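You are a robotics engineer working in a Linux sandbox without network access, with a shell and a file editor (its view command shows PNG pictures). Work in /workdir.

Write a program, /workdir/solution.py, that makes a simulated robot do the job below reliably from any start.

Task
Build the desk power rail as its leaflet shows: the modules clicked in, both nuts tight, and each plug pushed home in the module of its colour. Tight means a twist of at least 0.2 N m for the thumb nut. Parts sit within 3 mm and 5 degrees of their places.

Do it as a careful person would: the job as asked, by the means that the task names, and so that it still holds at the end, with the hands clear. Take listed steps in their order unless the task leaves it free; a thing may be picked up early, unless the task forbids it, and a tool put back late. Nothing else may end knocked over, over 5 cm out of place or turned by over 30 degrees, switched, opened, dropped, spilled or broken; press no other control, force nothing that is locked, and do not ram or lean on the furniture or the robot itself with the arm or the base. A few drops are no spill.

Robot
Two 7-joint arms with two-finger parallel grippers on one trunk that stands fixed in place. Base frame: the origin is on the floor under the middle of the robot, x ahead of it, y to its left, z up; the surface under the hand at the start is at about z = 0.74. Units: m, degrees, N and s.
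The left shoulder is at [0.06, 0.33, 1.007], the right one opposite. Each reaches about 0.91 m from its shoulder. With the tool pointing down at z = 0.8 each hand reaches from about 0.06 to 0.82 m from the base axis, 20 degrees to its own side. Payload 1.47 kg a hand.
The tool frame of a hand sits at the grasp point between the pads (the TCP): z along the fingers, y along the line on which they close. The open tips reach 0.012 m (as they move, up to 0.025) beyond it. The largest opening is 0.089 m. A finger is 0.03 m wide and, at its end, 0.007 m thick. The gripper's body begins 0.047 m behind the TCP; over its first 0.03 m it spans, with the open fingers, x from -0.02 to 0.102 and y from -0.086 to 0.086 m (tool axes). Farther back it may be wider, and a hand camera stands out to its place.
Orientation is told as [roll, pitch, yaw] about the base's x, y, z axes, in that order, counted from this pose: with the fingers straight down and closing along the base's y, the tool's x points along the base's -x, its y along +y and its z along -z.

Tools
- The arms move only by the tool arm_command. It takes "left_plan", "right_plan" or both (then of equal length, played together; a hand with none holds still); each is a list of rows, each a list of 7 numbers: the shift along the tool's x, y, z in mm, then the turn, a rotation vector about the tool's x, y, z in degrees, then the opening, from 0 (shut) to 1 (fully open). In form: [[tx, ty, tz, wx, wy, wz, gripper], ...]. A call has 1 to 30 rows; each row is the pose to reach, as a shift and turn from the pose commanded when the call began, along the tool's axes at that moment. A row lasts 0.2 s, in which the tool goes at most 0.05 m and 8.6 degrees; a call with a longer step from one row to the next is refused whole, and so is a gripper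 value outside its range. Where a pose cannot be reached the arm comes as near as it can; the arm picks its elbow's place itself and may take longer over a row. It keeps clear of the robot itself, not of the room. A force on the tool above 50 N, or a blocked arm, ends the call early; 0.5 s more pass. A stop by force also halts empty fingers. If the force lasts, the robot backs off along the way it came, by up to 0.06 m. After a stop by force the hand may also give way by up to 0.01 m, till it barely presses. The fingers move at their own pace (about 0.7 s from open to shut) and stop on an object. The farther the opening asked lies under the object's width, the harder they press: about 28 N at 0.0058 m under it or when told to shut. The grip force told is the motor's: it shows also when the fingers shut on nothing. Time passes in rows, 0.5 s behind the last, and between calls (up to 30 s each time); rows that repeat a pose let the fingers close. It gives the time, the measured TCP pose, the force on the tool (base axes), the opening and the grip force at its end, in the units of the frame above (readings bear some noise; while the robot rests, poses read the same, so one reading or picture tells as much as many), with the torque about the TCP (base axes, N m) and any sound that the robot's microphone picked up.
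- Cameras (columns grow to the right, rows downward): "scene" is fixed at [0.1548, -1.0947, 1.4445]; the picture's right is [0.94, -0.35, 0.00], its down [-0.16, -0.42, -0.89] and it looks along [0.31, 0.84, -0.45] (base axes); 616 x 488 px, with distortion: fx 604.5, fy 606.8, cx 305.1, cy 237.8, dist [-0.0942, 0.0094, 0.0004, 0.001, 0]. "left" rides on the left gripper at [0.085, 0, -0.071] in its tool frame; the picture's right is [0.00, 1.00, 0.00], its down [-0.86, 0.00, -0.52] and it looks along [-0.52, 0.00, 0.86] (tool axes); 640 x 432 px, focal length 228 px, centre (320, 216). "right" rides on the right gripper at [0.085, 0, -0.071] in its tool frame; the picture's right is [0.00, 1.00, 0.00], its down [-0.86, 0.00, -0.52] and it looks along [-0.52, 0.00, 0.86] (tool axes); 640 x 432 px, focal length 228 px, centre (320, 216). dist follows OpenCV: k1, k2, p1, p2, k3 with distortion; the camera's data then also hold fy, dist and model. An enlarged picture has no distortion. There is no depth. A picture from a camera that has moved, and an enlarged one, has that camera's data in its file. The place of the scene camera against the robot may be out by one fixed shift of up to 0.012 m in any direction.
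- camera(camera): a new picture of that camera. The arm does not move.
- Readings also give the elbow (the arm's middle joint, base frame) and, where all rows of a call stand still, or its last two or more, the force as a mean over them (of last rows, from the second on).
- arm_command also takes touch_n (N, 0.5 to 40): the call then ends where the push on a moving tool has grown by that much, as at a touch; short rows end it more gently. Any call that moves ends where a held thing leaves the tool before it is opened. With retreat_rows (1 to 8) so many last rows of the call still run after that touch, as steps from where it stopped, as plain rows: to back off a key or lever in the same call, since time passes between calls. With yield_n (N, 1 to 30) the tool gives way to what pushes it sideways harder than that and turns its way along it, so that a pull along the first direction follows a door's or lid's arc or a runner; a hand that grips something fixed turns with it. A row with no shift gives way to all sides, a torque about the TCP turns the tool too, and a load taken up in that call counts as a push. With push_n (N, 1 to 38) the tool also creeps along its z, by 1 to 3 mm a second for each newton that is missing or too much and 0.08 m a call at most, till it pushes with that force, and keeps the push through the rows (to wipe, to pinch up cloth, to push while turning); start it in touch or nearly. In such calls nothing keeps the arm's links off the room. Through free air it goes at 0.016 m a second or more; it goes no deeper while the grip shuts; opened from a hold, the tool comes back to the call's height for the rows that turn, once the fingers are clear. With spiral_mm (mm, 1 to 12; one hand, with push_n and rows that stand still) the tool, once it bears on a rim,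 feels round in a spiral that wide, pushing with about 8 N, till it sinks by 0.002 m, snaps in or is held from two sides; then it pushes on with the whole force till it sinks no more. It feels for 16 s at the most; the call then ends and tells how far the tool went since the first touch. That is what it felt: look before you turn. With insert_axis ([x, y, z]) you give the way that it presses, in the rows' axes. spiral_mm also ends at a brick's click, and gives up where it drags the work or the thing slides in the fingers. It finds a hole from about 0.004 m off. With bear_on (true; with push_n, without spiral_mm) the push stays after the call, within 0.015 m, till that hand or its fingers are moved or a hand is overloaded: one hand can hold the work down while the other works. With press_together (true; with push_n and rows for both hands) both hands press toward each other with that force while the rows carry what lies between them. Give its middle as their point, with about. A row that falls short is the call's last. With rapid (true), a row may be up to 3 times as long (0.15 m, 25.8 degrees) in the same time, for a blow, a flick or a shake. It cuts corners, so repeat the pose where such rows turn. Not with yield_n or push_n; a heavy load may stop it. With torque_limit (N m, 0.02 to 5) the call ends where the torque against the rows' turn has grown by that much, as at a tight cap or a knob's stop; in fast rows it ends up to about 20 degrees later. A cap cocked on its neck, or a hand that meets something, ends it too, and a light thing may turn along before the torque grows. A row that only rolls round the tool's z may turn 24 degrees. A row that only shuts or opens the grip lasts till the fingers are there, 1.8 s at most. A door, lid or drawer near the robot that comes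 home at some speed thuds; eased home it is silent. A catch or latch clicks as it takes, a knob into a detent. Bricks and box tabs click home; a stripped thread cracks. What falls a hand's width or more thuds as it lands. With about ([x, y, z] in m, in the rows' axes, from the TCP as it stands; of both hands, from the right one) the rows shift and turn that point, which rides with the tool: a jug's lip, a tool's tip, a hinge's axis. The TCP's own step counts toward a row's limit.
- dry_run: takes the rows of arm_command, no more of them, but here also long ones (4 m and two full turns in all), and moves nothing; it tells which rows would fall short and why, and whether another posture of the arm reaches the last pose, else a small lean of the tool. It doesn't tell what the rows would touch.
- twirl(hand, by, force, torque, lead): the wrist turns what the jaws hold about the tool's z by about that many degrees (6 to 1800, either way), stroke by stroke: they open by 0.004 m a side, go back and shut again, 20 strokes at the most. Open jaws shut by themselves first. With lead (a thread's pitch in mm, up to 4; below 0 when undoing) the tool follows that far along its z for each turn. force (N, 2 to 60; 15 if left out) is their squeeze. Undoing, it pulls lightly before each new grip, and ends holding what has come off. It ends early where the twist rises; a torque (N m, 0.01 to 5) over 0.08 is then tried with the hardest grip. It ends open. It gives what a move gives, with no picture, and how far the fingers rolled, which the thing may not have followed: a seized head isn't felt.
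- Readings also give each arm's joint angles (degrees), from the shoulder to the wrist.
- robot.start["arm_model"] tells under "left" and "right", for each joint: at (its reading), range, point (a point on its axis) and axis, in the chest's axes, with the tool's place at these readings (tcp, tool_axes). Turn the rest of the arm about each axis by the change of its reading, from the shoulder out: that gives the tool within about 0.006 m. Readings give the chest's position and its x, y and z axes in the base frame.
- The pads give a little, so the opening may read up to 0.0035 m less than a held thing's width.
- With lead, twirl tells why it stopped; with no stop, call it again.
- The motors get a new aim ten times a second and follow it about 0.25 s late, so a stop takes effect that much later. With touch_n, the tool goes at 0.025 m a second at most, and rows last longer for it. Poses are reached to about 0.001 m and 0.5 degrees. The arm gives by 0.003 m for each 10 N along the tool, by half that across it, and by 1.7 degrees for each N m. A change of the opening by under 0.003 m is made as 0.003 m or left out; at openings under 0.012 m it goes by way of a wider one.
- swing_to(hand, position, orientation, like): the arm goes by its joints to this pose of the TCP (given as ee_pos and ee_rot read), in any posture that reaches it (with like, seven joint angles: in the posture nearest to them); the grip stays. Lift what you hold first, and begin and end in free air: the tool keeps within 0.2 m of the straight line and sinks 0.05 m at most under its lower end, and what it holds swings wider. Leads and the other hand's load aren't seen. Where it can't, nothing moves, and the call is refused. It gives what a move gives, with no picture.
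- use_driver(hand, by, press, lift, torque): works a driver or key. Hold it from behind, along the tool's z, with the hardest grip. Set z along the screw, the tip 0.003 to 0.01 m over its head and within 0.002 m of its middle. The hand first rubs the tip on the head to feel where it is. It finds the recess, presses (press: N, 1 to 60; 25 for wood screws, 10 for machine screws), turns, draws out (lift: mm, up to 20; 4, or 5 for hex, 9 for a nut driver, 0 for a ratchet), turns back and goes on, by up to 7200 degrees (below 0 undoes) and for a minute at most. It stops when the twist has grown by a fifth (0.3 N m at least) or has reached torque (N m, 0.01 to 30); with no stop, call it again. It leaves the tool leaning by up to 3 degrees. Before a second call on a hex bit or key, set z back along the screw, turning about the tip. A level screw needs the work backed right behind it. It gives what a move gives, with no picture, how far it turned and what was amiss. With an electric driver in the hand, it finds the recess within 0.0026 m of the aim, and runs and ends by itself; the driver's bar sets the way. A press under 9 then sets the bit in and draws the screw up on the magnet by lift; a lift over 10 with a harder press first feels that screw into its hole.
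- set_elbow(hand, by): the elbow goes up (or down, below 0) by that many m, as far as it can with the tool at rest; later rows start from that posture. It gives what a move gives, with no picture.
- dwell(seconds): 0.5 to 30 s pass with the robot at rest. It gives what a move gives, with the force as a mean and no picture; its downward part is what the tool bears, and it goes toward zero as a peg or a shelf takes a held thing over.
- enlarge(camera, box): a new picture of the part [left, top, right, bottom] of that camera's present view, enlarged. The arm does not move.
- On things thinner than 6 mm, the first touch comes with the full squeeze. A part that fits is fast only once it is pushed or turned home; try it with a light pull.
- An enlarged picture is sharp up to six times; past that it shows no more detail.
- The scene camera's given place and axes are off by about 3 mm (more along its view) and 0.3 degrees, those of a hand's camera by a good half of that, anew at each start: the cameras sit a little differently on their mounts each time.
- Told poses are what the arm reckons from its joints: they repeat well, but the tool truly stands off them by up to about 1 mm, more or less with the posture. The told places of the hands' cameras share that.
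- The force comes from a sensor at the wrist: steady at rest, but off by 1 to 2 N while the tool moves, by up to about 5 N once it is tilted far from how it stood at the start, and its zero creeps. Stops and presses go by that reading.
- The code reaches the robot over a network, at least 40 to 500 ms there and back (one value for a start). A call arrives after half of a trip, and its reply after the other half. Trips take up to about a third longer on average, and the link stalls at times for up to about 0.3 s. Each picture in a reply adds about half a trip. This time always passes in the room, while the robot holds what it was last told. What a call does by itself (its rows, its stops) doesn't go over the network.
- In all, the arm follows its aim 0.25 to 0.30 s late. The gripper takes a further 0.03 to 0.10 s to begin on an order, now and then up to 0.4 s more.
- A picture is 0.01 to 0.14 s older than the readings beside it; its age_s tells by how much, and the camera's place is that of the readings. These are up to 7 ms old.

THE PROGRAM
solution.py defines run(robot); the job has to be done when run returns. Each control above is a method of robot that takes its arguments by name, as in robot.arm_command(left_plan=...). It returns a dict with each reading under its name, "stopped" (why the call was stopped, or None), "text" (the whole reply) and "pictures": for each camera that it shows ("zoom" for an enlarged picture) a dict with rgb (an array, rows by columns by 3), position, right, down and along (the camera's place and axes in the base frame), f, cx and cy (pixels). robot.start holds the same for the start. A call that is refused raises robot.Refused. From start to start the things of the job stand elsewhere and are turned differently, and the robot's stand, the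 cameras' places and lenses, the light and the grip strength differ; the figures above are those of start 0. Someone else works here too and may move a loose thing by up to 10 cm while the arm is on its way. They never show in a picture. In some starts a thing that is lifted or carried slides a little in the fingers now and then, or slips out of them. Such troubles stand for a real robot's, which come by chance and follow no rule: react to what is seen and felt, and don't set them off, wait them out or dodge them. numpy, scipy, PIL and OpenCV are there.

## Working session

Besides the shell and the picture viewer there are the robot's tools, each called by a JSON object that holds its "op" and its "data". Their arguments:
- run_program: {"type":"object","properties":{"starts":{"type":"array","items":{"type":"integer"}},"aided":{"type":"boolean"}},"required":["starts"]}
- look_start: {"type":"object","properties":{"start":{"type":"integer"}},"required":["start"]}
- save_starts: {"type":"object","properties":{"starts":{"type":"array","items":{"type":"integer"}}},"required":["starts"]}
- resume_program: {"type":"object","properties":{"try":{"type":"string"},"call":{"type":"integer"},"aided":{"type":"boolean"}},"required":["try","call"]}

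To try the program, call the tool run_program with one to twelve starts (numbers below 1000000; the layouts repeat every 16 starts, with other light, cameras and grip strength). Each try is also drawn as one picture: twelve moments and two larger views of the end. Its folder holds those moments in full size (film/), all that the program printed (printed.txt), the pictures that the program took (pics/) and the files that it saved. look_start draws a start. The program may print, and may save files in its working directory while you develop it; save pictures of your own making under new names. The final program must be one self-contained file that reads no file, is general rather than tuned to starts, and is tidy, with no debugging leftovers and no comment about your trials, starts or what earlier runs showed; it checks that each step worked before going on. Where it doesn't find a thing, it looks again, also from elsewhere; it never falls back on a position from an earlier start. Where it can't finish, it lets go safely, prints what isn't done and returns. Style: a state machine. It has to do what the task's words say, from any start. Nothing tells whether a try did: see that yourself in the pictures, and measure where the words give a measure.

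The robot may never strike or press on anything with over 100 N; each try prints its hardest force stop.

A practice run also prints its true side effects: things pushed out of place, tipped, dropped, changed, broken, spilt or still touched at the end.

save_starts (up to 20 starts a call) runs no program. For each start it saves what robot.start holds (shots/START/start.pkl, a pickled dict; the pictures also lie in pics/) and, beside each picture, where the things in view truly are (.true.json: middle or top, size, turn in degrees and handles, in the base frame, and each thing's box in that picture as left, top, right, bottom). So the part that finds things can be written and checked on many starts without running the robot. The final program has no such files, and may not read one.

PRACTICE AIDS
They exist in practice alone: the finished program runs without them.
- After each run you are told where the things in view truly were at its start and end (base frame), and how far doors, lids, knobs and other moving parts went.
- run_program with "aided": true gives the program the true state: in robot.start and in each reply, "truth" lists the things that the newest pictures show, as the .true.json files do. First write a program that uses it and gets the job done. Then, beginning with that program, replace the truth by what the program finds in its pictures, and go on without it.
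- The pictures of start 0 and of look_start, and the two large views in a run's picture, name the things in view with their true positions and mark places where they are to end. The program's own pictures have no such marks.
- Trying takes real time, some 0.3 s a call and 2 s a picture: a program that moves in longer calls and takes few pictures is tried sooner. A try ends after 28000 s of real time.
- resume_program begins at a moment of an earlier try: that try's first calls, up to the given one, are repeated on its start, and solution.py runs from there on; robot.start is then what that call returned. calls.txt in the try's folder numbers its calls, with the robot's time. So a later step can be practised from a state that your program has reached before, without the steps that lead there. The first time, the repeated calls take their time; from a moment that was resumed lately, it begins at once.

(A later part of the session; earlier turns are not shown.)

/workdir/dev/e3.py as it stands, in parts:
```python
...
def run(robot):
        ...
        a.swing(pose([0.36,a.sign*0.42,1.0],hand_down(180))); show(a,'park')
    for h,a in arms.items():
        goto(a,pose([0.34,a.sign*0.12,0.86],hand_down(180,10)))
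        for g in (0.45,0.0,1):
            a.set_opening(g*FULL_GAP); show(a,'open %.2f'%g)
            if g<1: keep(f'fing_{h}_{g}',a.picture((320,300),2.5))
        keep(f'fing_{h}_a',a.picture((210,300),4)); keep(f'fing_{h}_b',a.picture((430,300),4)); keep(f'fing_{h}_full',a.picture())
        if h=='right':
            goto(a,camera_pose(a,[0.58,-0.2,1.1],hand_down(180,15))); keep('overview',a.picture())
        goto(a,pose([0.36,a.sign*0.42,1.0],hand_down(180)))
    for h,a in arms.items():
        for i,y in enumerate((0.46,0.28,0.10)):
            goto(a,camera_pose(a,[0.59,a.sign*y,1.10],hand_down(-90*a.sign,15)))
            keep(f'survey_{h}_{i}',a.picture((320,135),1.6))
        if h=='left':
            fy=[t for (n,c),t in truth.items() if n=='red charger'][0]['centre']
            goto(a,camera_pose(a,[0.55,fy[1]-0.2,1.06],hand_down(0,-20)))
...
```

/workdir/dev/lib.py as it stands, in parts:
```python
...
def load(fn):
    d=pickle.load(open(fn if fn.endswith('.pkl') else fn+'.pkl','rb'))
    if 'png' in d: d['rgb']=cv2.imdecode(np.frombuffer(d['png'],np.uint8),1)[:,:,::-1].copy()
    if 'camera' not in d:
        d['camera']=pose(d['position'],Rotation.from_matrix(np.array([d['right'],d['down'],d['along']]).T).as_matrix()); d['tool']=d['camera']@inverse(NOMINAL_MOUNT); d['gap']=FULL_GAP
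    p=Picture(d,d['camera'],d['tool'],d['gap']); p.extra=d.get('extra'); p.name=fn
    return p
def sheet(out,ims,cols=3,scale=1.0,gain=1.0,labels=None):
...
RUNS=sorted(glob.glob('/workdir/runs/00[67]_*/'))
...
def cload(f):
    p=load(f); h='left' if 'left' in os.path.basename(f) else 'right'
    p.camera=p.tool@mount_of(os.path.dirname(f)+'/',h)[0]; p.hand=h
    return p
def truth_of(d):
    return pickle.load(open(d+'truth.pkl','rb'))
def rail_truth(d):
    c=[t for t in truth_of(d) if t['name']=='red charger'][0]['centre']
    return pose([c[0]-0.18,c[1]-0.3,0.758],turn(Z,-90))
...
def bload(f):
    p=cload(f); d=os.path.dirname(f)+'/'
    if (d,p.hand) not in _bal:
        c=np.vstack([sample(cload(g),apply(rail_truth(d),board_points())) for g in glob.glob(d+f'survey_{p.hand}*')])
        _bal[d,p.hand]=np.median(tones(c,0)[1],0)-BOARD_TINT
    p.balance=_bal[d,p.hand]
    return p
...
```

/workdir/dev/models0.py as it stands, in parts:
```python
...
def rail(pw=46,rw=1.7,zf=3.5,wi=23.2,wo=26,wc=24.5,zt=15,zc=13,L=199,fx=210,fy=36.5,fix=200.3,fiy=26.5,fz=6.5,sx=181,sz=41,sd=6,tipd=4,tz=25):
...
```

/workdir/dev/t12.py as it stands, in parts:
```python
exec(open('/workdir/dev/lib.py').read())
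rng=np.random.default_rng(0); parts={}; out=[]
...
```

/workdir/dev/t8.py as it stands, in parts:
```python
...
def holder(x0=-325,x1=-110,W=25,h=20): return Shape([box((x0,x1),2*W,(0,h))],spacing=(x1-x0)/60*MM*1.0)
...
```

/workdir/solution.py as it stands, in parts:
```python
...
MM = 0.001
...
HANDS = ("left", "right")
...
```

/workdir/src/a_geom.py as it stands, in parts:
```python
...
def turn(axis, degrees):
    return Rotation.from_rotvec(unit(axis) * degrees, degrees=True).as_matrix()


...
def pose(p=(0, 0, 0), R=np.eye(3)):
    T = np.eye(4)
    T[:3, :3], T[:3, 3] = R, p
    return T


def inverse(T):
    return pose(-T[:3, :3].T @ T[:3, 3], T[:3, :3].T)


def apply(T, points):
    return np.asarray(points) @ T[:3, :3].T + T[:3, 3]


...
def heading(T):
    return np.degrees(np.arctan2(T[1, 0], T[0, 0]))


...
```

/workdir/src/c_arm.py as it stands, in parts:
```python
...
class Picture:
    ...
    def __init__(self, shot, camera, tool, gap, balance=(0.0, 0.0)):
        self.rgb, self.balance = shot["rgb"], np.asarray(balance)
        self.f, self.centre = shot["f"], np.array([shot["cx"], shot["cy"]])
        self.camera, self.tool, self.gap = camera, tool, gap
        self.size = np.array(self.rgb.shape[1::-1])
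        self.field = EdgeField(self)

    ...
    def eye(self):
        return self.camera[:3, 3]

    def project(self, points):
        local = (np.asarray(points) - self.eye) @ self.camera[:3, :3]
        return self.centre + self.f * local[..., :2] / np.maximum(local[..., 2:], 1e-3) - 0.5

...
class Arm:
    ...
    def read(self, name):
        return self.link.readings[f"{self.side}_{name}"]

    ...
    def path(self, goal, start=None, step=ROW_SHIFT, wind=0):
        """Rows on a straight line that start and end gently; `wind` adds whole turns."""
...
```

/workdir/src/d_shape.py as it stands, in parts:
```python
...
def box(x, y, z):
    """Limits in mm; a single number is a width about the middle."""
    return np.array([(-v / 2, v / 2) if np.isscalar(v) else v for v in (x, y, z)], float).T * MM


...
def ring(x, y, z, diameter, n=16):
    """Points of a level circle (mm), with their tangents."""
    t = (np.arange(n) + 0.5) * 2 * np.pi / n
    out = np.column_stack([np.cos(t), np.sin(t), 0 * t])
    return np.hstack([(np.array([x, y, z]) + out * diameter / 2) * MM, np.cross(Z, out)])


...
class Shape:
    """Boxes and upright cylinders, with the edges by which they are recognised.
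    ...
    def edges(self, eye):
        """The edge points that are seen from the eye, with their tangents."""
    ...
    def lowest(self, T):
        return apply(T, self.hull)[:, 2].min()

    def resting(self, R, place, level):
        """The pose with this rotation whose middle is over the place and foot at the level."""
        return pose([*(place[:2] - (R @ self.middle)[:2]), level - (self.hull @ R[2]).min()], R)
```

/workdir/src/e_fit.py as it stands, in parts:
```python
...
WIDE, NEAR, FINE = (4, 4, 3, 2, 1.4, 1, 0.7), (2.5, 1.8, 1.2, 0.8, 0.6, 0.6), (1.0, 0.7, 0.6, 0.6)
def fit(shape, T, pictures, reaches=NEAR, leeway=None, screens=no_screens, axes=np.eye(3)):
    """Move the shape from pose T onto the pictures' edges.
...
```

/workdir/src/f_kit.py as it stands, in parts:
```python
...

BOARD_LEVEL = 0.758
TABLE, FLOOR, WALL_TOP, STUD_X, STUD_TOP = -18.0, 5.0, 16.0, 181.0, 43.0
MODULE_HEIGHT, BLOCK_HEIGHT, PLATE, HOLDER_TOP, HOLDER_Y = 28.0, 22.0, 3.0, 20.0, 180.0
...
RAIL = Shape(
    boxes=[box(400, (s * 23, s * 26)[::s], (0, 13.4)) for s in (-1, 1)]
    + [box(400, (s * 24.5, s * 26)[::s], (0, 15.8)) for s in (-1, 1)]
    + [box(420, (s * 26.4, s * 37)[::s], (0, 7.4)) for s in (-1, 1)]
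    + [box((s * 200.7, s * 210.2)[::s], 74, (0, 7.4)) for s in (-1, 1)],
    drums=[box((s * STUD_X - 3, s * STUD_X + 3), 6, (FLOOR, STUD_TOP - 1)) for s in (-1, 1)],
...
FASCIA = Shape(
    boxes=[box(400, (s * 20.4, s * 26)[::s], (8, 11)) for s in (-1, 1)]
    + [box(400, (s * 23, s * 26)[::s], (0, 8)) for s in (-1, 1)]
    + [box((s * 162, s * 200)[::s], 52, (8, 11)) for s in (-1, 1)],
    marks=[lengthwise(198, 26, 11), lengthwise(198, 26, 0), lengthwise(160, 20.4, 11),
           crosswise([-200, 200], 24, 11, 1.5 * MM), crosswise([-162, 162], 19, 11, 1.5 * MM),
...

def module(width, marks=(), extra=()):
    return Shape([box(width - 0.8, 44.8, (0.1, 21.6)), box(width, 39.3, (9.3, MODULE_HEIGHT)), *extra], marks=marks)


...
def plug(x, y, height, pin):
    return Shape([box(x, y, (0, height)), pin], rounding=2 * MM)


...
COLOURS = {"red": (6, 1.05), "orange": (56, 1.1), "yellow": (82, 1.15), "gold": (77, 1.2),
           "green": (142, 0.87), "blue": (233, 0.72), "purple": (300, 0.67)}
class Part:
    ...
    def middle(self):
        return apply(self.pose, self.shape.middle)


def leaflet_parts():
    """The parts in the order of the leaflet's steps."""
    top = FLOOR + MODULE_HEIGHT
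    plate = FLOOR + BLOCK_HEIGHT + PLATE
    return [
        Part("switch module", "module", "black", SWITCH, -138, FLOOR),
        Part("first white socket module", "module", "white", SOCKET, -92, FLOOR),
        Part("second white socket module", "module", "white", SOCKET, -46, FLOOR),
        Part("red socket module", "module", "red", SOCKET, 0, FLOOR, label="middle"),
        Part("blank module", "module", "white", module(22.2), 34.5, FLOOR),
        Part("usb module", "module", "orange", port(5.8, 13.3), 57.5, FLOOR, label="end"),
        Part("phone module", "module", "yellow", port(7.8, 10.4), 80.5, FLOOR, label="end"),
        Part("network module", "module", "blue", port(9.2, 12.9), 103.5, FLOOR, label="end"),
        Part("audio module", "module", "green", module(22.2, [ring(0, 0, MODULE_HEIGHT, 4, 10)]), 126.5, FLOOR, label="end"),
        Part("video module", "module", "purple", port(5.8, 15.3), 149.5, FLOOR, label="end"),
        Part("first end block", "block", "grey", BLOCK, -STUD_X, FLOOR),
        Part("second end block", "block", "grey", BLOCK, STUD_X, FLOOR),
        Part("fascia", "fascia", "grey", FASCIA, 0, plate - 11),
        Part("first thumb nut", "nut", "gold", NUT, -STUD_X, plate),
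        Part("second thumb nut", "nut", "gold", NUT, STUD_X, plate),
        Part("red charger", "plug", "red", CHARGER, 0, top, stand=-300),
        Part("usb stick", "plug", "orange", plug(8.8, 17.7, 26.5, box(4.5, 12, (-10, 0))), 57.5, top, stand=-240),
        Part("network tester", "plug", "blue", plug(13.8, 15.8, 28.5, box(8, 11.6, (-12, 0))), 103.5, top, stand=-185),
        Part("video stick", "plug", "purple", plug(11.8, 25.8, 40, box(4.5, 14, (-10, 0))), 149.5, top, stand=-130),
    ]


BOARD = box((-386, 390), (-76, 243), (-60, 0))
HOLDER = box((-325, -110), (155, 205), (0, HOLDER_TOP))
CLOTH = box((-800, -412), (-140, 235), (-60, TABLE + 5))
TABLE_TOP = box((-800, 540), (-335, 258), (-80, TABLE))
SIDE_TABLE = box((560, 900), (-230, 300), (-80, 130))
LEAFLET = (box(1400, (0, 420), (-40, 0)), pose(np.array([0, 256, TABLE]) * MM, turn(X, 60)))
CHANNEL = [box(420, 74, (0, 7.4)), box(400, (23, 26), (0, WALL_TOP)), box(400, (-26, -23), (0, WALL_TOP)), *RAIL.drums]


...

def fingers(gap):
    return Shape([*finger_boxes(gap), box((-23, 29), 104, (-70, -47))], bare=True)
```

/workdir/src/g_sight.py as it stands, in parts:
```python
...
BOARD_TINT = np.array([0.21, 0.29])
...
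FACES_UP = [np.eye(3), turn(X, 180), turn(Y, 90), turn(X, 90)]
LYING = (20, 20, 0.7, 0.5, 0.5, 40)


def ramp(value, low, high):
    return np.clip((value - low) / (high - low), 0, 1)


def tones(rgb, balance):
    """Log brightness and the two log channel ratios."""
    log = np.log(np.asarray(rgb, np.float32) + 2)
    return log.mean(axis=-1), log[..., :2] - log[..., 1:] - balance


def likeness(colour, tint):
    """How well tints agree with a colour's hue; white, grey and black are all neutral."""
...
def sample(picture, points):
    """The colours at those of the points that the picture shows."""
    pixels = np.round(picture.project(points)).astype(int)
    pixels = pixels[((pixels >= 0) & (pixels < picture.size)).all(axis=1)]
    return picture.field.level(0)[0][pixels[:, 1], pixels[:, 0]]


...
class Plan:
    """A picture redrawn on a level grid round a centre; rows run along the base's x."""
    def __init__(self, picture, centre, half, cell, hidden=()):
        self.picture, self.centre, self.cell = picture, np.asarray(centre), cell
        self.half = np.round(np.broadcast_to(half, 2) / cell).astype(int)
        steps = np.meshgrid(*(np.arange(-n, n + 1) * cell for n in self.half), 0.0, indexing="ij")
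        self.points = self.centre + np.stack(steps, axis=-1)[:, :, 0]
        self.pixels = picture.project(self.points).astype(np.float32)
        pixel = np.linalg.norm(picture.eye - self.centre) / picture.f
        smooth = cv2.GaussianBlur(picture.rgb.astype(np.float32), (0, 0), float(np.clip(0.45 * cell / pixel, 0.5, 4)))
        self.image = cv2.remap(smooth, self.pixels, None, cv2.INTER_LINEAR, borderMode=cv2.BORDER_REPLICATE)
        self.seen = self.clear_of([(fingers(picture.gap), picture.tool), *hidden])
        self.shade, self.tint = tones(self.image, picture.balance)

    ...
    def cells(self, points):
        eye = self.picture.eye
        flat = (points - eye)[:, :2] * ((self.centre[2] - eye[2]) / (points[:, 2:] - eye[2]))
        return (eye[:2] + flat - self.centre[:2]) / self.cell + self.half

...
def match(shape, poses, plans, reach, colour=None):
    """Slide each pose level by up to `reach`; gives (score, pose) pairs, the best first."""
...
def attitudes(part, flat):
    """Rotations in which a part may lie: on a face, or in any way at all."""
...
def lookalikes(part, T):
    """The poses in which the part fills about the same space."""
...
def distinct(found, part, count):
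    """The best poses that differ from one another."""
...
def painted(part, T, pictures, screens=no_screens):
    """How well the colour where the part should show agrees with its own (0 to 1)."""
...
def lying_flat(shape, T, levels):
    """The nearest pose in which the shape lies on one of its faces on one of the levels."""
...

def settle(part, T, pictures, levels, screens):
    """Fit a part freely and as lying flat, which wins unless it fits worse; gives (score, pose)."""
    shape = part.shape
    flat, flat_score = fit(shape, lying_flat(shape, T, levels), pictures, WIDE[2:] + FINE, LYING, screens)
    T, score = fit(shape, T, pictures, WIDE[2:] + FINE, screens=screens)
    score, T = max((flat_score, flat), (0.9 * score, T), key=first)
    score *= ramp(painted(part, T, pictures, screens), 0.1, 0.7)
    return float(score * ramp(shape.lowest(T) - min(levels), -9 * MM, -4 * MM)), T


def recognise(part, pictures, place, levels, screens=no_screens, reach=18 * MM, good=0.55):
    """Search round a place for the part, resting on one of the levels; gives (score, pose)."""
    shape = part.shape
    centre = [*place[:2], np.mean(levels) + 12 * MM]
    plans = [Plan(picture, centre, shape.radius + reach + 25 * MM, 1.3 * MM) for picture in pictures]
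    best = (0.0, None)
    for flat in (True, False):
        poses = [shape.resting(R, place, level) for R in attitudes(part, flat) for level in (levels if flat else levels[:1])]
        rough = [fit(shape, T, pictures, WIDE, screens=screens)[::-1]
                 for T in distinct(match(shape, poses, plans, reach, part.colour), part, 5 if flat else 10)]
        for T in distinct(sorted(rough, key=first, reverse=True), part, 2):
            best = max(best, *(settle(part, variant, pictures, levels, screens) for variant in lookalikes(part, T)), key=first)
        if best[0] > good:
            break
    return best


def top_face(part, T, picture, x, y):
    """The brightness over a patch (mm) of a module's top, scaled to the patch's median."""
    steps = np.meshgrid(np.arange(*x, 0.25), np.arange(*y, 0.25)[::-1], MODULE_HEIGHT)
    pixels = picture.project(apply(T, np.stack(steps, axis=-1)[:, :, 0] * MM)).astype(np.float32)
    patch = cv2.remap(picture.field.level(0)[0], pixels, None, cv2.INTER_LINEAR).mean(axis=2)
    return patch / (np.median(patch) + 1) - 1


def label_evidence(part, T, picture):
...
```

```bash
cd /workdir; python3 - <<'E'
s=open('src/g_sight.py').read()
i=s.index('def settle('); j=s.index('def top_face(')
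s=s[:i]+'''def settle(part, T, pictures, levels, screens):
    """Fit a part freely and as lying flat, which wins unless it fits worse; gives (score, pose)."""
    shape = part.shape
    flat, flat_score = fit(shape, lying_flat(shape, T, levels), pictures, WIDE[2:] + FINE, LYING, screens)
    T, score = fit(shape, T, pictures, WIDE[2:] + FINE, screens=screens)
    score, T = max((flat_score, flat), (0.9 * score, T), key=first)
    score *= ramp(painted(part, T, pictures, screens), 0.1, 0.7)
    return float(score * ramp(shape.lowest(T) - min(levels), -9 * MM, -4 * MM)), T


def likeliest(shape, found, pictures):
    """Of (score, pose) pairs the best, with a bonus for explaining more edges."""
    def merit(pair):
        return pair[0] * sum(len(shape.edges(apply(inverse(pair[1]), p.eye))) for p in pictures) ** 0.25
    return max(found, key=merit)


def recognise(part, pictures, place, levels, screens=no_screens, reach=18 * MM, good=0.55):
    """Search round a place for the part, resting on one of the levels; gives (score, pose)."""
    shape = part.shape
    centre = [*place[:2], np.mean(levels) + 12 * MM]
    plans = [Plan(picture, centre, shape.radius + reach + 35 * MM, 1.3 * MM) for picture in pictures]
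    found = []
    for flat in (True, False):
        poses = [shape.resting(R, place, level) for R in attitudes(part, flat) for level in levels]
        rough = [fit(shape, T, pictures, WIDE, screens=screens)[::-1]
                 for T in distinct(match(shape, poses, plans, reach, part.colour), part, 5 if flat else 10)]
        for T in distinct(sorted(rough, key=first, reverse=True), part, 2):
            found.append(likeliest(shape, [settle(part, V, pictures, levels, screens) for V in lookalikes(part, T)], pictures))
        if max(found, key=first)[0] > good:
            break
    return likeliest(shape, found, pictures)


'''+s[j:]
open('src/g_sight.py','w').write(s)
s=open('src/f_kit.py').read()
s=s.replace('''BOARD = box((-386, 390), (-76, 243), (-60, 0))
HOLDER = box((-325, -110), (155, 205), (0, HOLDER_TOP))
CLOTH = box((-800, -412), (-140, 235), (-60, TABLE + 5))
TABLE_TOP = box((-800, 540), (-335, 258), (-80, TABLE))
SIDE_TABLE = box((560, 900), (-230, 300), (-80, 130))
LEAFLET = (box(1400, (0, 420), (-40, 0)), pose(np.array([0, 256, TABLE]) * MM, turn(X, 60)))
CHANNEL = [box(420, 74, (0, 7.4)), box(400, (23, 26), (0, WALL_TOP)), box(400, (-26, -23), (0, WALL_TOP)), *RAIL.drums]
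''','''BOARD = Shape([box((-386, 390), (-76, 243), (-60, 0))], bare=True)
HOLDER = Shape([box((-325, -110), (155, 205), (0, HOLDER_TOP))])
CHANNEL = Shape([*RAIL.boxes, box(400, 46, (0, FLOOR))], RAIL.drums, bare=True)
CLOTH = Shape([box((-800, -412), (-140, 235), (-60, TABLE + 4))], bare=True)
FURNITURE = Shape([box((-800, 540), (-335, 258), (-80, TABLE)), box((560, 900), (-230, 300), (-80, 130))], bare=True)
LEAFLET = Shape([box(1400, (0, 420), (-40, 0))], bare=True)
LEAFLET_FOOT = pose(np.array([0, 256, TABLE]) * MM, turn(X, 60))
SEARCH_AREA = box((-560, 545), (-320, 256), 2000)
''')
open('src/f_kit.py','w').write(s)
E
cat > src/h_bench.py <<'E'


# --------------------------------------------------------- the bench as known

class Room:
    """The solids of (shape, pose) pairs as boxes, to be kept clear of."""

    def __init__(self, things):
        solids = [(solid, T) for shape, T in things for solid in shape.solids]
        self.centres = np.array([apply(T, solid.mean(axis=0)) for solid, T in solids])
        self.axes = np.array([T[:3, :3] for _, T in solids])
        self.halves = np.array([(solid[1] - solid[0]) / 2 for solid, _ in solids])

    def local(self, points, which=slice(None)):
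        return np.einsum("...ok,okj->...oj", points[..., None, :] - self.centres[which], self.axes[which])

    def distances(self, points, which=slice(None)):
        return np.linalg.norm(np.maximum(np.abs(self.local(points, which)) - self.halves[which], 0), axis=-1)

    def clearance(self, boxes, poses, far=15 * MM):
        """For each pose, the least gap (up to `far`) between the room and boxes that ride with it."""
        poses = np.asarray(poses)
        R, halves = poses[:, :3, :3], (boxes[:, 1] - boxes[:, 0]) / 2
        centres, radii = boxes.mean(axis=1) @ R.transpose(0, 2, 1) + poses[:, None, :3, 3], np.linalg.norm(halves, axis=1)
        gaps = np.full(len(poses), far)
        for b, (half, radius) in enumerate(zip(halves, radii)):
            n, o = np.nonzero(self.distances(centres[:, b]) < radius + far)
            own = R[n].transpose(0, 2, 1) @ self.axes[o]
            ways = np.concatenate([own, np.broadcast_to(np.eye(3), own.shape),
                                   np.cross(own[:, :, None], np.eye(3)).reshape(-1, 9, 3)], axis=1)
            ways /= np.maximum(np.linalg.norm(ways, axis=2, keepdims=True), 1e-6)
            offset = np.einsum("nk,nkj->nj", centres[n, b] - self.centres[o], self.axes[o])
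            gap = (np.abs(ways @ offset[..., None]) - np.abs(ways) @ self.halves[o][..., None])[..., 0] \
                - np.abs(ways @ own.transpose(0, 2, 1)) @ half
            np.minimum.at(gaps, n, gap.max(axis=1))
        return gaps

    def heights(self, places):
        """The height of the topmost surface at each place."""
        start, way = self.local(places * [1, 1, 0]), self.axes[:, 2] + 1e-12
        a, b = (-self.halves - start) / way, (self.halves - start) / way
        bottom, top = np.minimum(a, b).max(axis=2), np.maximum(a, b).min(axis=2)
        return np.where(bottom < top, top, 0.0).max(axis=1)


class Bench:
    """The rail's pose and the parts, and what follows from them."""

    def __init__(self):
        self.rail, self.parts = None, leaflet_parts()

    def seat(self, part):
        return self.rail @ part.seat

    def host(self, plug):
        return next(part for part in self.parts if part.kind == "module" and part.colour == plug.colour)

    def known(self, *without):
        return [(part.shape, part.pose) for part in self.parts if part.pose is not None and part not in without]

    def fixtures(self):
        return [(shape, self.rail) for shape in (BOARD, HOLDER, CHANNEL, CLOTH, FURNITURE)] \
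            + [(LEAFLET, self.rail @ LEAFLET_FOOT)]

    def room(self, *without):
        return Room(self.fixtures() + self.known(*without))

    def screens(self, place, *without, rail=True, span=0.1):
        """Gives, for a picture, what may hide things round this place."""
        things = [(shape, T, 0.7 * MM) for shape, T in self.known(*without)]
        things += [(shape, self.rail, -1.5 * MM) for shape in (BOARD, HOLDER, CHANNEL)[:2 + rail]]
        things = [thing for thing in things if Room([thing[:2]]).distances(place).min() < span]
        return lambda picture: [*things, (picture.fingers, picture.tool, 1.5 * MM)]

    def levels(self, place, *without):
        """The heights of the surfaces on which something round this place may rest."""
        around = place + np.vstack([ring(0, 0, 0, d, n)[:, :3] for d, n in ((10, 5), (35, 12), (70, 16))])
        heights = self.room(*without).heights(around)
        heights = heights[(heights > self.rail[2, 3] - 0.025) & (heights < self.rail[2, 3] + 0.04)]
        values, counts = np.unique(np.round(heights / (0.5 * MM)) * 0.5 * MM, return_counts=True)
        return sorted(values[np.argsort(-counts)][:3]) or [self.rail[2, 3] + TABLE * MM]

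    def within(self, limits, points, margin=0.0):
        local = apply(inverse(self.rail), points)[..., :2]
        return ((local > limits[0, :2] - margin) & (local < limits[1, :2] + margin)).all(axis=-1)

    def white_balance(self, pictures):
        """A camera's colour cast, from the bare board."""
        grid = np.stack(np.meshgrid(np.arange(-370, 370, 8), np.arange(-64, 230, 8), 0), axis=-1).reshape(-1, 3) * MM
        grid = grid[(np.abs(grid[:, 0]) > 215 * MM) | (np.abs(grid[:, 1] - 42 * MM) > 85 * MM)]
        colours = np.vstack([sample(picture, apply(self.rail, grid)) for picture in pictures])
        return np.median(tones(colours, 0)[1], axis=0) - BOARD_TINT

    def plans(self, pictures):
        """The pictures redrawn over the whole bench, with the known parts left out."""
        centre = apply(self.rail, SEARCH_AREA.mean(axis=0) + 10 * MM * Z)
        half = np.abs(self.rail[:2, :2]) @ (SEARCH_AREA[1, :2] - SEARCH_AREA[0, :2]) / 2
        return [Plan(picture, centre, half, 2.5 * MM, self.known()) for picture in pictures]

    def spots(self, colour, plans, count=6):
        """Places where something of this colour stands out and is not yet accounted for."""
        points = plans[0].points
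        wood = self.within(BOARD.bounds, points, -12 * MM) & ~self.within(CHANNEL.bounds, points, 8 * MM)
        votes = views = 0
        for plan in plans:
            paint = likeness(colour, plan.tint)
            if colour not in COLOURS:
                shade = np.clip(plan.shade * 40, 0, 255).astype(np.uint8)
                contrast = (shade - cv2.medianBlur(shade, 51).astype(float)) / 40
                paint = paint * np.maximum(wood, ramp(contrast if colour == "white" else -contrast, 0.08, 0.25))
            votes, views = votes + paint * plan.seen, views + plan.seen
        share = (votes / np.maximum(views, 1) * self.within(SEARCH_AREA, points)).astype(np.float32)
        share = cv2.GaussianBlur(share, (0, 0), 2.5 if colour in COLOURS else 3.5)
        places = []
        while len(places) < count and share.max() > 0.17:
            near = np.linalg.norm(points - points.reshape(-1, 3)[share.argmax()], axis=2) < 28 * MM
            weight = np.maximum(share * near - 0.5 * share.max(), 0)
            places.append(np.tensordot(weight, points, 2) / weight.sum())
            share[np.linalg.norm(points - places[-1], axis=2) < 30 * MM] = 0
            share[near] = 0
        return places

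    def showing(self, place, pictures, count=2):
        """The pictures that show a place best."""
        def border(picture):
            pixel = picture.project(place)
            return min(*pixel, *(picture.size - pixel)) / picture.f * np.linalg.norm(picture.eye - place)
        ranked = sorted(pictures, key=border, reverse=True)
        return [p for p in ranked if border(p) > 22 * MM][:count] or ranked[:1]

    def examine(self, part, place, pictures, **options):
        return recognise(part, self.showing(place, pictures), place, self.levels(place, part),
                         self.screens(place, part), **options)

    def find_missing(self, pictures, least=0.27):
        """Give a pose to each part without one that the pictures show, the surest first."""
        missing = [part for part in self.parts if part.pose is None and part.kind != "fascia"]
        plans, found = self.plans(pictures), []
        for part in {(part.shape, part.colour): part for part in missing}.values():
            for place in self.spots(part.colour, plans):
                found.append((*self.examine(part, place, pictures, good=0.45), part))
        for score, T, like in sorted(found, key=first, reverse=True):
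            twins = [part for part in missing if part.pose is None and (part.shape, part.colour) == (like.shape, like.colour)]
            if score > least and twins and Room(self.known()).distances(apply(T, like.shape.middle)).min() > 4 * MM:
                twins[0].pose = T

    def find_plugs(self, pictures):
        """The plugs that stand in their holder."""
        for part in self.parts:
            if part.kind == "plug" and part.pose is None:
                T = self.rail @ pose(np.array([part.stand, HOLDER_Y, HOLDER_TOP]) * MM)
                views, screens = self.showing(T[:3, 3], pictures, 3), self.screens(T[:3, 3], part)
                T, score = fit(part.shape, T, views, WIDE, STANDING, screens)
                if score > 0.2 and painted(part, T, views, screens) > 0.5:
                    part.pose, part.sure_of_way = T, True

    def find_fascia(self, pictures, near):
        """Search round a pose for the fascia; gives (score, pose)."""
        fascia = next(part for part in self.parts if part.kind == "fascia")
        screens, found = self.screens(near[:3, 3], fascia, span=0.3), []
        levels = {*self.levels(near[:3, 3], fascia), self.rail[2, 3]}
        poses = [pose([*near[:2, 3], level], turn(Z, heading(near) + yaw)) for yaw in np.arange(-45, 46, 1.5) for level in levels]
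        for picture in self.showing(near[:3, 3], pictures):
            plan = Plan(picture, [*near[:2, 3], min(levels)], 0.36, 2 * MM, [(CHANNEL, self.rail)] * (min(levels) == max(levels)))
            for _, T in match(FASCIA, poses, [plan], 0.12)[:3]:
                found.append(fit(FASCIA, T, pictures, WIDE + FINE, screens=screens)[::-1])
        return max(found, key=first)


def find_rail(picture):
    """Search a wide picture for the rail; gives (score, pose)."""
    plan = Plan(picture, RAIL_GUESS[:3, 3], (0.3, 0.5), 2 * MM)
    poses = [RAIL_GUESS @ pose(R=turn(Z, yaw)) for yaw in np.arange(-30, 31, 1.5)]
    rough = match(RAIL, poses, [plan], (0.16, 0.27))[:3]
    return max((fit(RAIL, T, [picture], WIDE, (20, 20, 3, 0.1, 0.1, 5))[::-1] for _, T in rough), key=first)
E
python3 - <<'E'
s=open('/workdir/src/f_kit.py').read()
s=s.replace("BOARD_LEVEL = 0.758\n","RAIL_GUESS = pose([0.55, 0, 0.758], turn(Z, -90))\n")
s=s.replace('''def module(width''','''def module(width''')
s=s.replace('''def fingers(gap):
    return Shape(''','''def finger_shape(gap):
    return Shape(''')
s=s.replace('''    top = FLOOR + MODULE_HEIGHT
''','''    top = FLOOR + MODULE_HEIGHT
''')
open('/workdir/src/f_kit.py','w').write(s)
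s=open('/workdir/src/g_sight.py').read()
s=s.replace("(fingers(picture.gap), picture.tool)","(picture.fingers, picture.tool)")
s=s.replace("LYING = (20, 20, 0.7, 0.5, 0.5, 40)\n","LYING, STANDING = (20, 20, 0.7, 0.5, 0.5, 40), (2, 2, 0.5, 0.7, 0.7, 2)\n")
open('/workdir/src/g_sight.py','w').write(s)
s=open('/workdir/src/c_arm.py').read()
s=s.replace("self.camera, self.tool, self.gap = camera, tool, gap\n","self.camera, self.tool, self.gap, self.fingers = camera, tool, gap, finger_shape(gap)\n")
open('/workdir/src/c_arm.py','w').write(s)
E
cat > dev/t13.py <<'E'
exec(open('/workdir/dev/lib.py').read())
for d in RUNS[int(sys.argv[1])::2]:
    t0=time.time(); T0=rail_truth(d); b=Bench()
    sv=[cload(f) for f in sorted(glob.glob(d+'survey*'))]
    ov=load(d+'overview') if os.path.exists(d+'overview.pkl') else None
    if ov:
        s,T=find_rail(ov); print(d[-12:],'rail %.2f'%s,((T[:3,3]-T0[:3,3])/MM).round(1),round(heading(T),2),'%.1fs'%(time.time()-t0))
    else: T=T0
    T,s=fit(RAIL,T,sv,WIDE+FINE,(20,20,10,.05,.05,5)); print('   fine %.2f'%s,((T[:3,3]-T0[:3,3])/MM).round(1),round(heading(T),2))
    b.rail=T
    for h in HANDS:
        ps=[p for p in sv if p.hand==h]; bal=b.white_balance(ps)
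        for p in ps: p.balance=bal
    t0=time.time(); b.find_plugs(sv); s,F=b.find_fascia(sv,b.rail@pose([0,0.1,0])); b.parts[12].pose=F; print('   fascia %.2f'%s,F[:3,3].round(4),round(heading(F),1),'%.1fs'%(time.time()-t0))
    pl=b.plans(sv); print('   spots',{c:len(b.spots(c,pl)) for c in [*COLOURS,'white','grey','black']})
    t0=time.time(); b.find_missing(sv); tr=truth_of(d); print('   find %.1fs'%(time.time()-t0))
    for p in b.parts:
        ts=[t for t in tr if p.name.endswith(t['name'].replace('rail ',''))]
        if p.pose is None: print('   MISSING',p.name,[t['centre'] for t in ts]); continue
        if ts:
            e=min(np.linalg.norm(p.middle-t['centre']) for t in ts)/MM
            if e>6: print('   OFF',p.name,round(e,1),p.middle.round(3))
E
export OMP_NUM_THREADS=1 OPENBLAS_NUM_THREADS=1; (python3 dev/t13.py 0 > /tmp/c.txt 2>&1 &  python3 dev/t13.py 1 > /tmp/s.txt 2>&1; wait); cat /tmp/c.txt /tmp/s.txt
```

```text
   fine 0.55 [-0.8 -0.4  0.3] -89.97
Traceback (most recent call last):
  File "/workdir/dev/t13.py", line 14, in <module>
    t0=time.time(); b.find_plugs(sv); s,F=b.find_fascia(sv,b.rail@pose([0,0.1,0])); b.parts[12].pose=F; print('   fascia %.2f'%s,F[:3,3].round(4),round(heading(F),1),'%.1fs'%(time.time()-t0))
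                                          ~~~~~~~~~~~~~^^^^^^^^^^^^^^^^^^^^^^^^^^^
  File "/workdir/src/h_bench.py", line 164, in find_fascia
    plan = Plan(picture, [*near[:2, 3], min(levels)], 0.36, 2 * MM, [(CHANNEL, self.rail)] * (min(levels) == max(levels)))
                                                                    ~~~~~~~~~~~~~~~~~~~~~~~^~~~~~~~~~~~~~~~~~~~~~~~~~~~~~
TypeError: can't multiply sequence by non-int of type 'numpy.bool'
007_start18/ rail 0.48 [-1.4  1.2  1.6] -90.06 1.0s
   fine 0.57 [-1.  -0.1 -0.7] -90.19
Traceback (most recent call last):
  File "/workdir/dev/t13.py", line 14, in <module>
    t0=time.time(); b.find_plugs(sv); s,F=b.find_fascia(sv,b.rail@pose([0,0.1,0])); b.parts[12].pose=F; print('   fascia %.2f'%s,F[:3,3].round(4),round(heading(F),1),'%.1fs'%(time.time()-t0))
                                          ~~~~~~~~~~~~~^^^^^^^^^^^^^^^^^^^^^^^^^^^
  File "/workdir/src/h_bench.py", line 164, in find_fascia
    plan = Plan(picture, [*near[:2, 3], min(levels)], 0.36, 2 * MM, [(CHANNEL, self.rail)] * (min(levels) == max(levels)))
                                                                    ~~~~~~~~~~~~~~~~~~~~~~~^~~~~~~~~~~~~~~~~~~~~~~~~~~~~~
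TypeError: can't multiply sequence by non-int of type 'numpy.bool'
```

```bash
cd /workdir; python3 - <<'E'
s=open('/workdir/src/h_bench.py').read()
s=s.replace('''        for picture in self.showing(near[:3, 3], pictures):
            plan = Plan(picture, [*near[:2, 3], min(levels)], 0.36, 2 * MM, [(CHANNEL, self.rail)] * (min(levels) == max(levels)))
''','''        hidden = [] if self.within(CHANNEL.bounds, near[:3, 3]) else [(CHANNEL, self.rail)]
        for picture in self.showing(near[:3, 3], pictures):
            plan = Plan(picture, [*near[:2, 3], min(levels)], 0.36, 2 * MM, hidden)
''')
open('/workdir/src/h_bench.py','w').write(s)
E
export OMP_NUM_THREADS=1 OPENBLAS_NUM_THREADS=1; (python3 dev/t13.py 0 > /tmp/c.txt 2>&1 &  python3 dev/t13.py 1 > /tmp/s.txt 2>&1; wait); cat /tmp/c.txt /tmp/s.txt
```

```text
   fine 0.55 [-0.8 -0.4  0.3] -89.97
   fascia 0.73 [0.624  0.0642 0.7577] -90.0 1.0s
   spots {'red': 6, 'orange': 3, 'yellow': 3, 'gold': 4, 'green': 1, 'blue': 3, 'purple': 2, 'white': 6, 'grey': 6, 'black': 6}
   find 36.4s
   OFF switch module 42.5 [0.706 0.465 0.806]
007_start21/ rail 0.40 [0.6 1.7 0.4] -89.92 0.8s
   fine 0.39 [ 0.1  1.2 -1.8] -90.0
   fascia 0.56 [0.6255 0.1132 0.7573] -90.0 0.9s
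   spots {'red': 6, 'orange': 5, 'yellow': 5, 'gold': 6, 'green': 2, 'blue': 1, 'purple': 2, 'white': 6, 'grey': 6, 'black': 6}
   find 35.7s
   OFF switch module 357.0 [0.77  0.601 0.774]
   OFF second white socket module 308.7 [0.692 0.089 0.799]
   OFF red socket module 10.5 [0.7   0.472 0.763]
   OFF blank module 732.3 [0.48  0.537 0.759]
   OFF second end block 469.2 [0.504 0.513 0.77 ]
007_start26/ rail 0.45 [2.9 0.2 3. ] -89.71 0.9s
   fine 0.45 [ 0.5  0.3 -1.1] -89.93
   fascia 0.63 [0.6749 0.0155 0.7578] -90.0 0.8s
   spots {'red': 6, 'orange': 1, 'yellow': 5, 'gold': 5, 'green': 3, 'blue': 3, 'purple': 1, 'white': 6, 'grey': 6, 'black': 6}
   find 32.7s
   OFF switch module 447.9 [0.802 0.52  0.781]
   OFF red socket module 12.5 [0.509 0.251 0.779]
   OFF audio module 7.8 [ 0.511 -0.305  0.761]
007_start30/ rail 0.45 [ 0.9 -1.8  3.7] -90.08 0.8s
   fine 0.55 [0.4 0.2 0.6] -90.08
   fascia 0.66 [0.6257 0.0155 0.7558] -90.1 0.7s
   spots {'red': 6, 'orange': 1, 'yellow': 5, 'gold': 5, 'green': 2, 'blue': 1, 'purple': 2, 'white': 6, 'grey': 6, 'black': 6}
   find 29.5s
   OFF first white socket module 91.2 [0.452 0.466 0.772]
   OFF second end block 554.5 [0.767 0.511 0.768]
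007_start18/ rail 0.48 [-1.4  1.2  1.6] -90.06 0.9s
   fine 0.57 [-1.  -0.1 -0.7] -90.19
   fascia 0.76 [0.6245 0.0148 0.7567] -90.2 0.9s
   spots {'red': 6, 'orange': 2, 'yellow': 5, 'gold': 5, 'green': 1, 'blue': 1, 'purple': 1, 'white': 6, 'grey': 6, 'black': 6}
   find 34.8s
   OFF switch module 373.9 [0.769 0.537 0.774]
   OFF red socket module 229.7 [0.486 0.294 0.769]
   OFF blank module 863.0 [0.443 0.472 0.757]
   OFF second end block 480.8 [0.768 0.493 0.765]
007_start25/ rail 0.45 [-0.9 -0.3 -1. ] -90.02 0.9s
   fine 0.49 [-0.3  1.2  0.9] -90.41
   fascia 0.47 [ 0.6244 -0.0344  0.7551] -90.4 0.9s
   spots {'red': 6, 'orange': 4, 'yellow': 4, 'gold': 5, 'green': 2, 'blue': 1, 'purple': 1, 'white': 6, 'grey': 6, 'black': 6}
   find 38.8s
   OFF switch module 309.8 [0.769 0.489 0.775]
   OFF first white socket module 113.9 [0.79  0.384 0.779]
   OFF second end block 490.5 [0.767 0.458 0.769]
007_start28/ rail 0.42 [2.6 1.9 2.4] -89.81 0.9s
   fine 0.49 [ 1.6  0.5 -1.1] -90.04
   fascia 0.73 [0.625  0.0156 0.7566] -90.1 0.8s
   spots {'red': 6, 'orange': 5, 'yellow': 5, 'gold': 3, 'green': 1, 'blue': 1, 'purple': 3, 'white': 6, 'grey': 6, 'black': 6}
   find 33.3s
   OFF switch module 402.7 [0.768 0.537 0.775]
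   OFF second white socket module 165.4 [0.45  0.466 0.772]
   OFF second thumb nut 132.8 [ 0.63  -0.375  0.749]
```

```bash
cd /workdir; cat > dev/t14.py <<'E'
exec(open('/workdir/dev/lib.py').read())
ims=[]
for d in [RUNS[1],RUNS[2],RUNS[3]]:
    b=Bench(); b.rail=rail_truth(d); sv=[bload(f) for f in sorted(glob.glob(d+'survey*'))]
    b.find_plugs(sv); b.parts[12].pose=b.rail@pose([0,0.095,0])
    pl=b.plans(sv); n=sum(p.seen for p in pl)
    im=sum(p.image*p.seen[...,None] for p in pl)/np.maximum(n,1)[...,None]
    im=np.ascontiguousarray(cv2.resize(im[::-1,::-1].astype('uint8'),None,fx=2,fy=2))
    H,W=im.shape[:2]
    for c,col in (('red',(255,0,0)),('gold',(255,255,0)),('orange',(255,128,0)),('white',(255,255,255)),('black',(0,0,255))):
        for k,p in enumerate(b.spots(c,pl)):
            ij=pl[0].cells(p[None])[0]*2; cv2.putText(im,c[0]+str(k),(int(W-ij[1])-8,int(H-ij[0])+{'white':-4,'black':10}.get(c,3)),0,0.45,col,1)
    ims.append(im)
    neu=sum(likeness('white',p.tint)*p.seen for p in pl)/np.maximum(n,1); red=sum(likeness('red',p.tint)*p.seen for p in pl)/np.maximum(n,1); gold=sum(np.maximum(likeness('gold',p.tint),likeness('orange',p.tint))*p.seen for p in pl)/np.maximum(n,1)
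    ims.append(cv2.resize((np.dstack([red,gold,neu])*255)[::-1,::-1].astype('uint8'),None,fx=2,fy=2))
sheet('a',ims,cols=2)
E
python3 dev/t14.py
```

```text
(no output)
```

View /workdir/view/a.png

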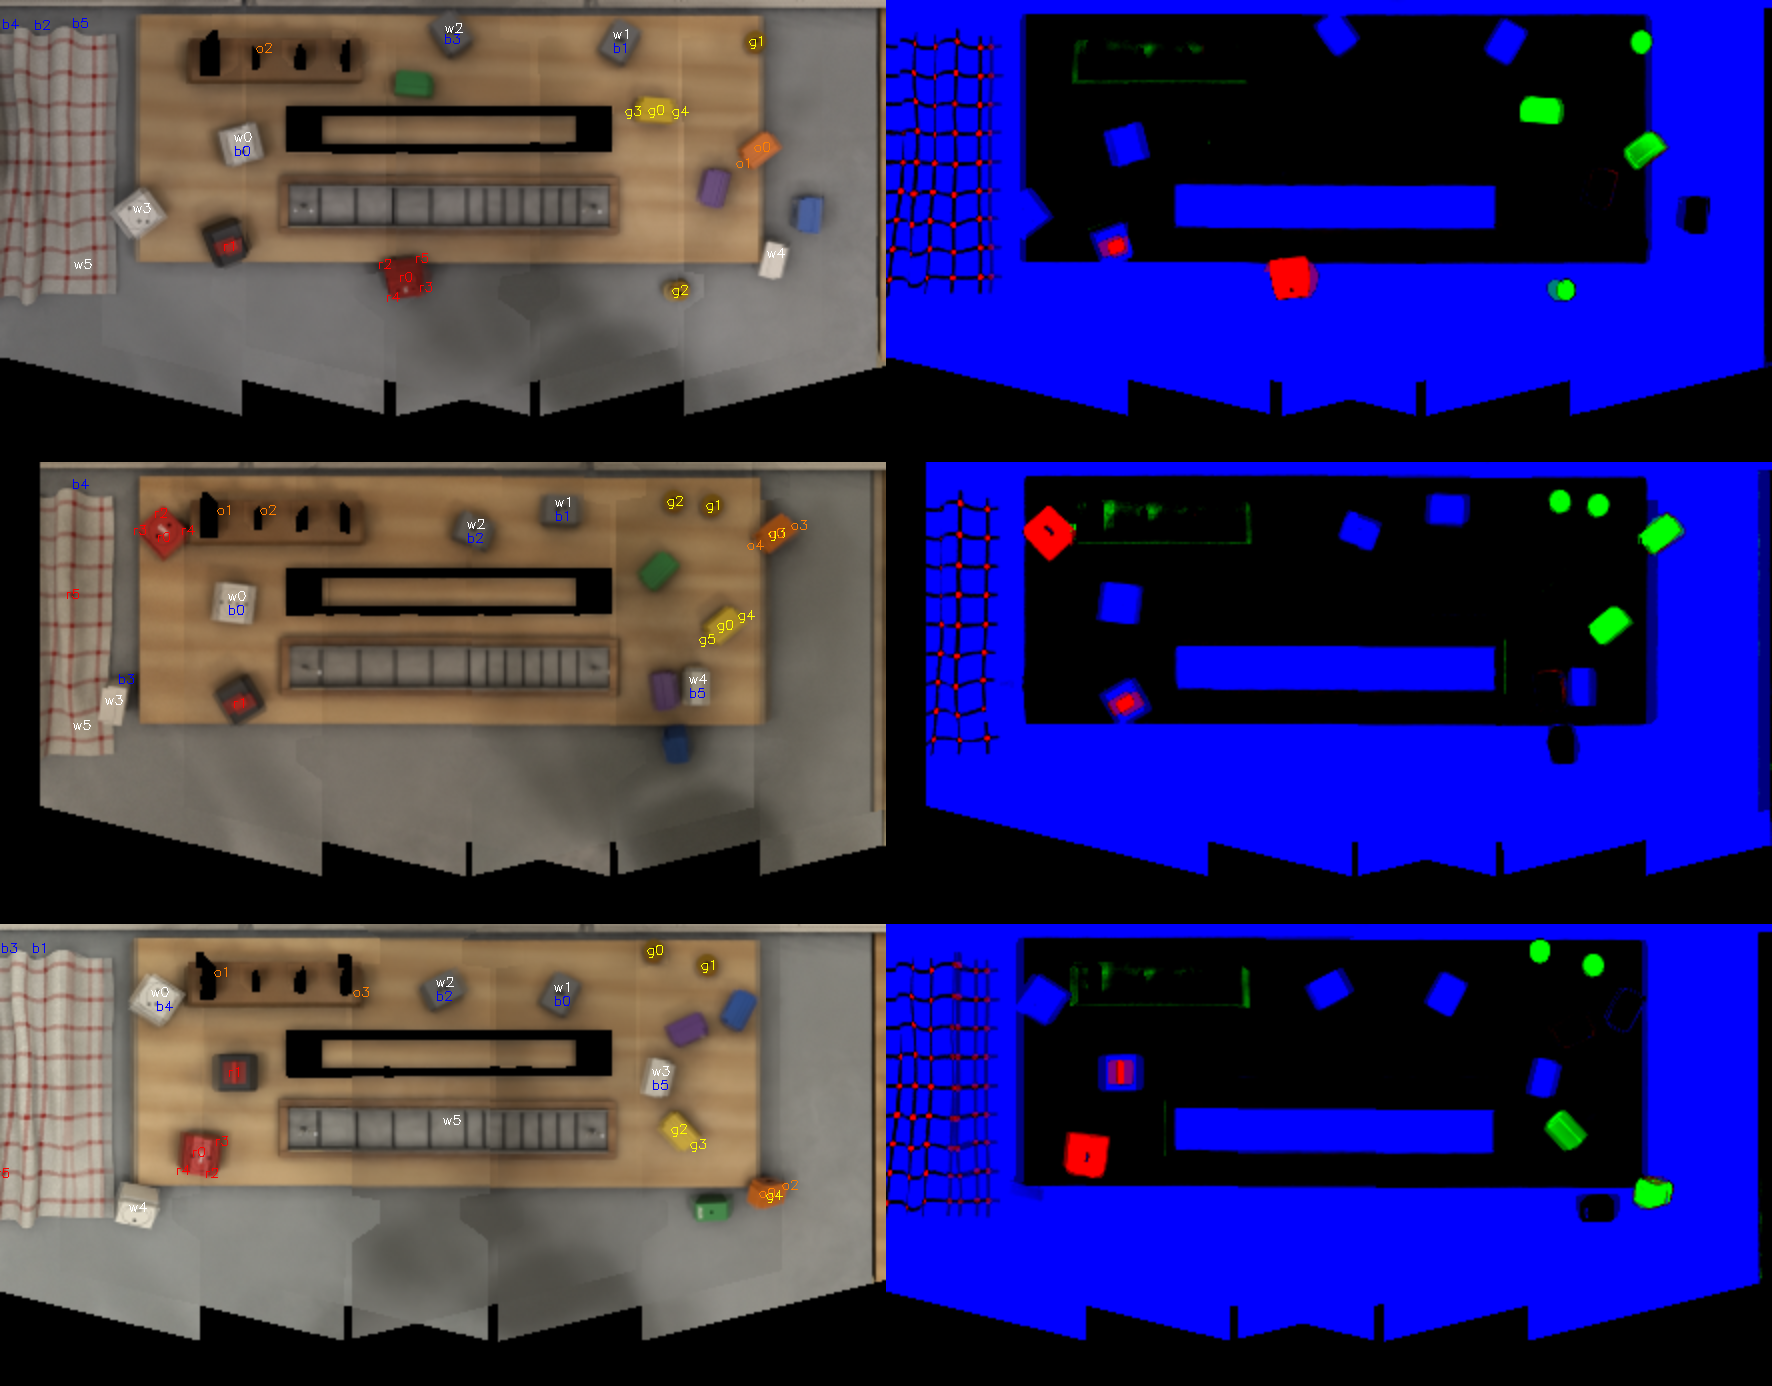

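```bash
cd /workdir; cat > dev/t15.py <<'E'
exec(open('/workdir/dev/lib.py').read())
for d in RUNS:
    b=Bench(); b.rail=rail_truth(d); sv=[bload(f) for f in sorted(glob.glob(d+'survey*'))]
    pl=b.plans(sv); out=[]
    for t in truth_of(d):
        if not any(k in t['name'] for k in ('white','blank','block','switch')): continue
        v=[]
        for p in pl:
            i,j=np.round(p.cells(np.array([t['centre']]))[0]).astype(int)
            if p.seen[i-5:i+6,j-5:j+6].all():
                sh=np.clip(p.shade*40,0,255).astype('uint8'); c=(sh-cv2.medianBlur(sh,51).astype(float))/40
                v.append('%.2f'%np.median(c[i-5:i+6,j-5:j+6]))
        out.append(t['name'][:3]+('' if t['foot_top_z'][0]>0.75 else '*')+':'+','.join(v))
    print(d[-8:],' '.join(sorted(out)))
E
python3 dev/t15.py
```

```text
_start0/ bla*:0.47,0.38 end:-0.07,-0.07 end:-0.07,-0.12 swi:-0.57 whi:0.47 whi:0.47,0.47,0.50
start18/ bla*:0.45,0.45 end:-0.10,-0.10 end:-0.17,-0.15 swi:-0.40,-0.72 whi:0.42,0.45 whi:0.47
start21/ bla:0.50,0.45 end:-0.05 end:-0.12,-0.15 swi:-0.70,-0.47 whi*:0.40 whi:0.47,0.45
start25/ bla:0.47,0.47 end:-0.07,-0.12 end:-0.12,-0.12 swi:-0.62,-0.42 whi*:0.40,0.25 whi:0.47,0.45
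start26/ bla:0.53,0.50 end:-0.10 end:0.03,-0.03 swi:-0.80 whi*:0.33,0.28 whi:0.50,0.47
start28/ bla*:0.45,0.45 end:-0.07,-0.17 end:-0.12,-0.12 swi*:-1.27 whi:0.45 whi:0.45,0.40
start30/ bla:0.55,0.50 end:-0.07,-0.10 end:-0.15,-0.10 swi*:-0.85 whi:0.40,0.40 whi:0.42,0.38
```

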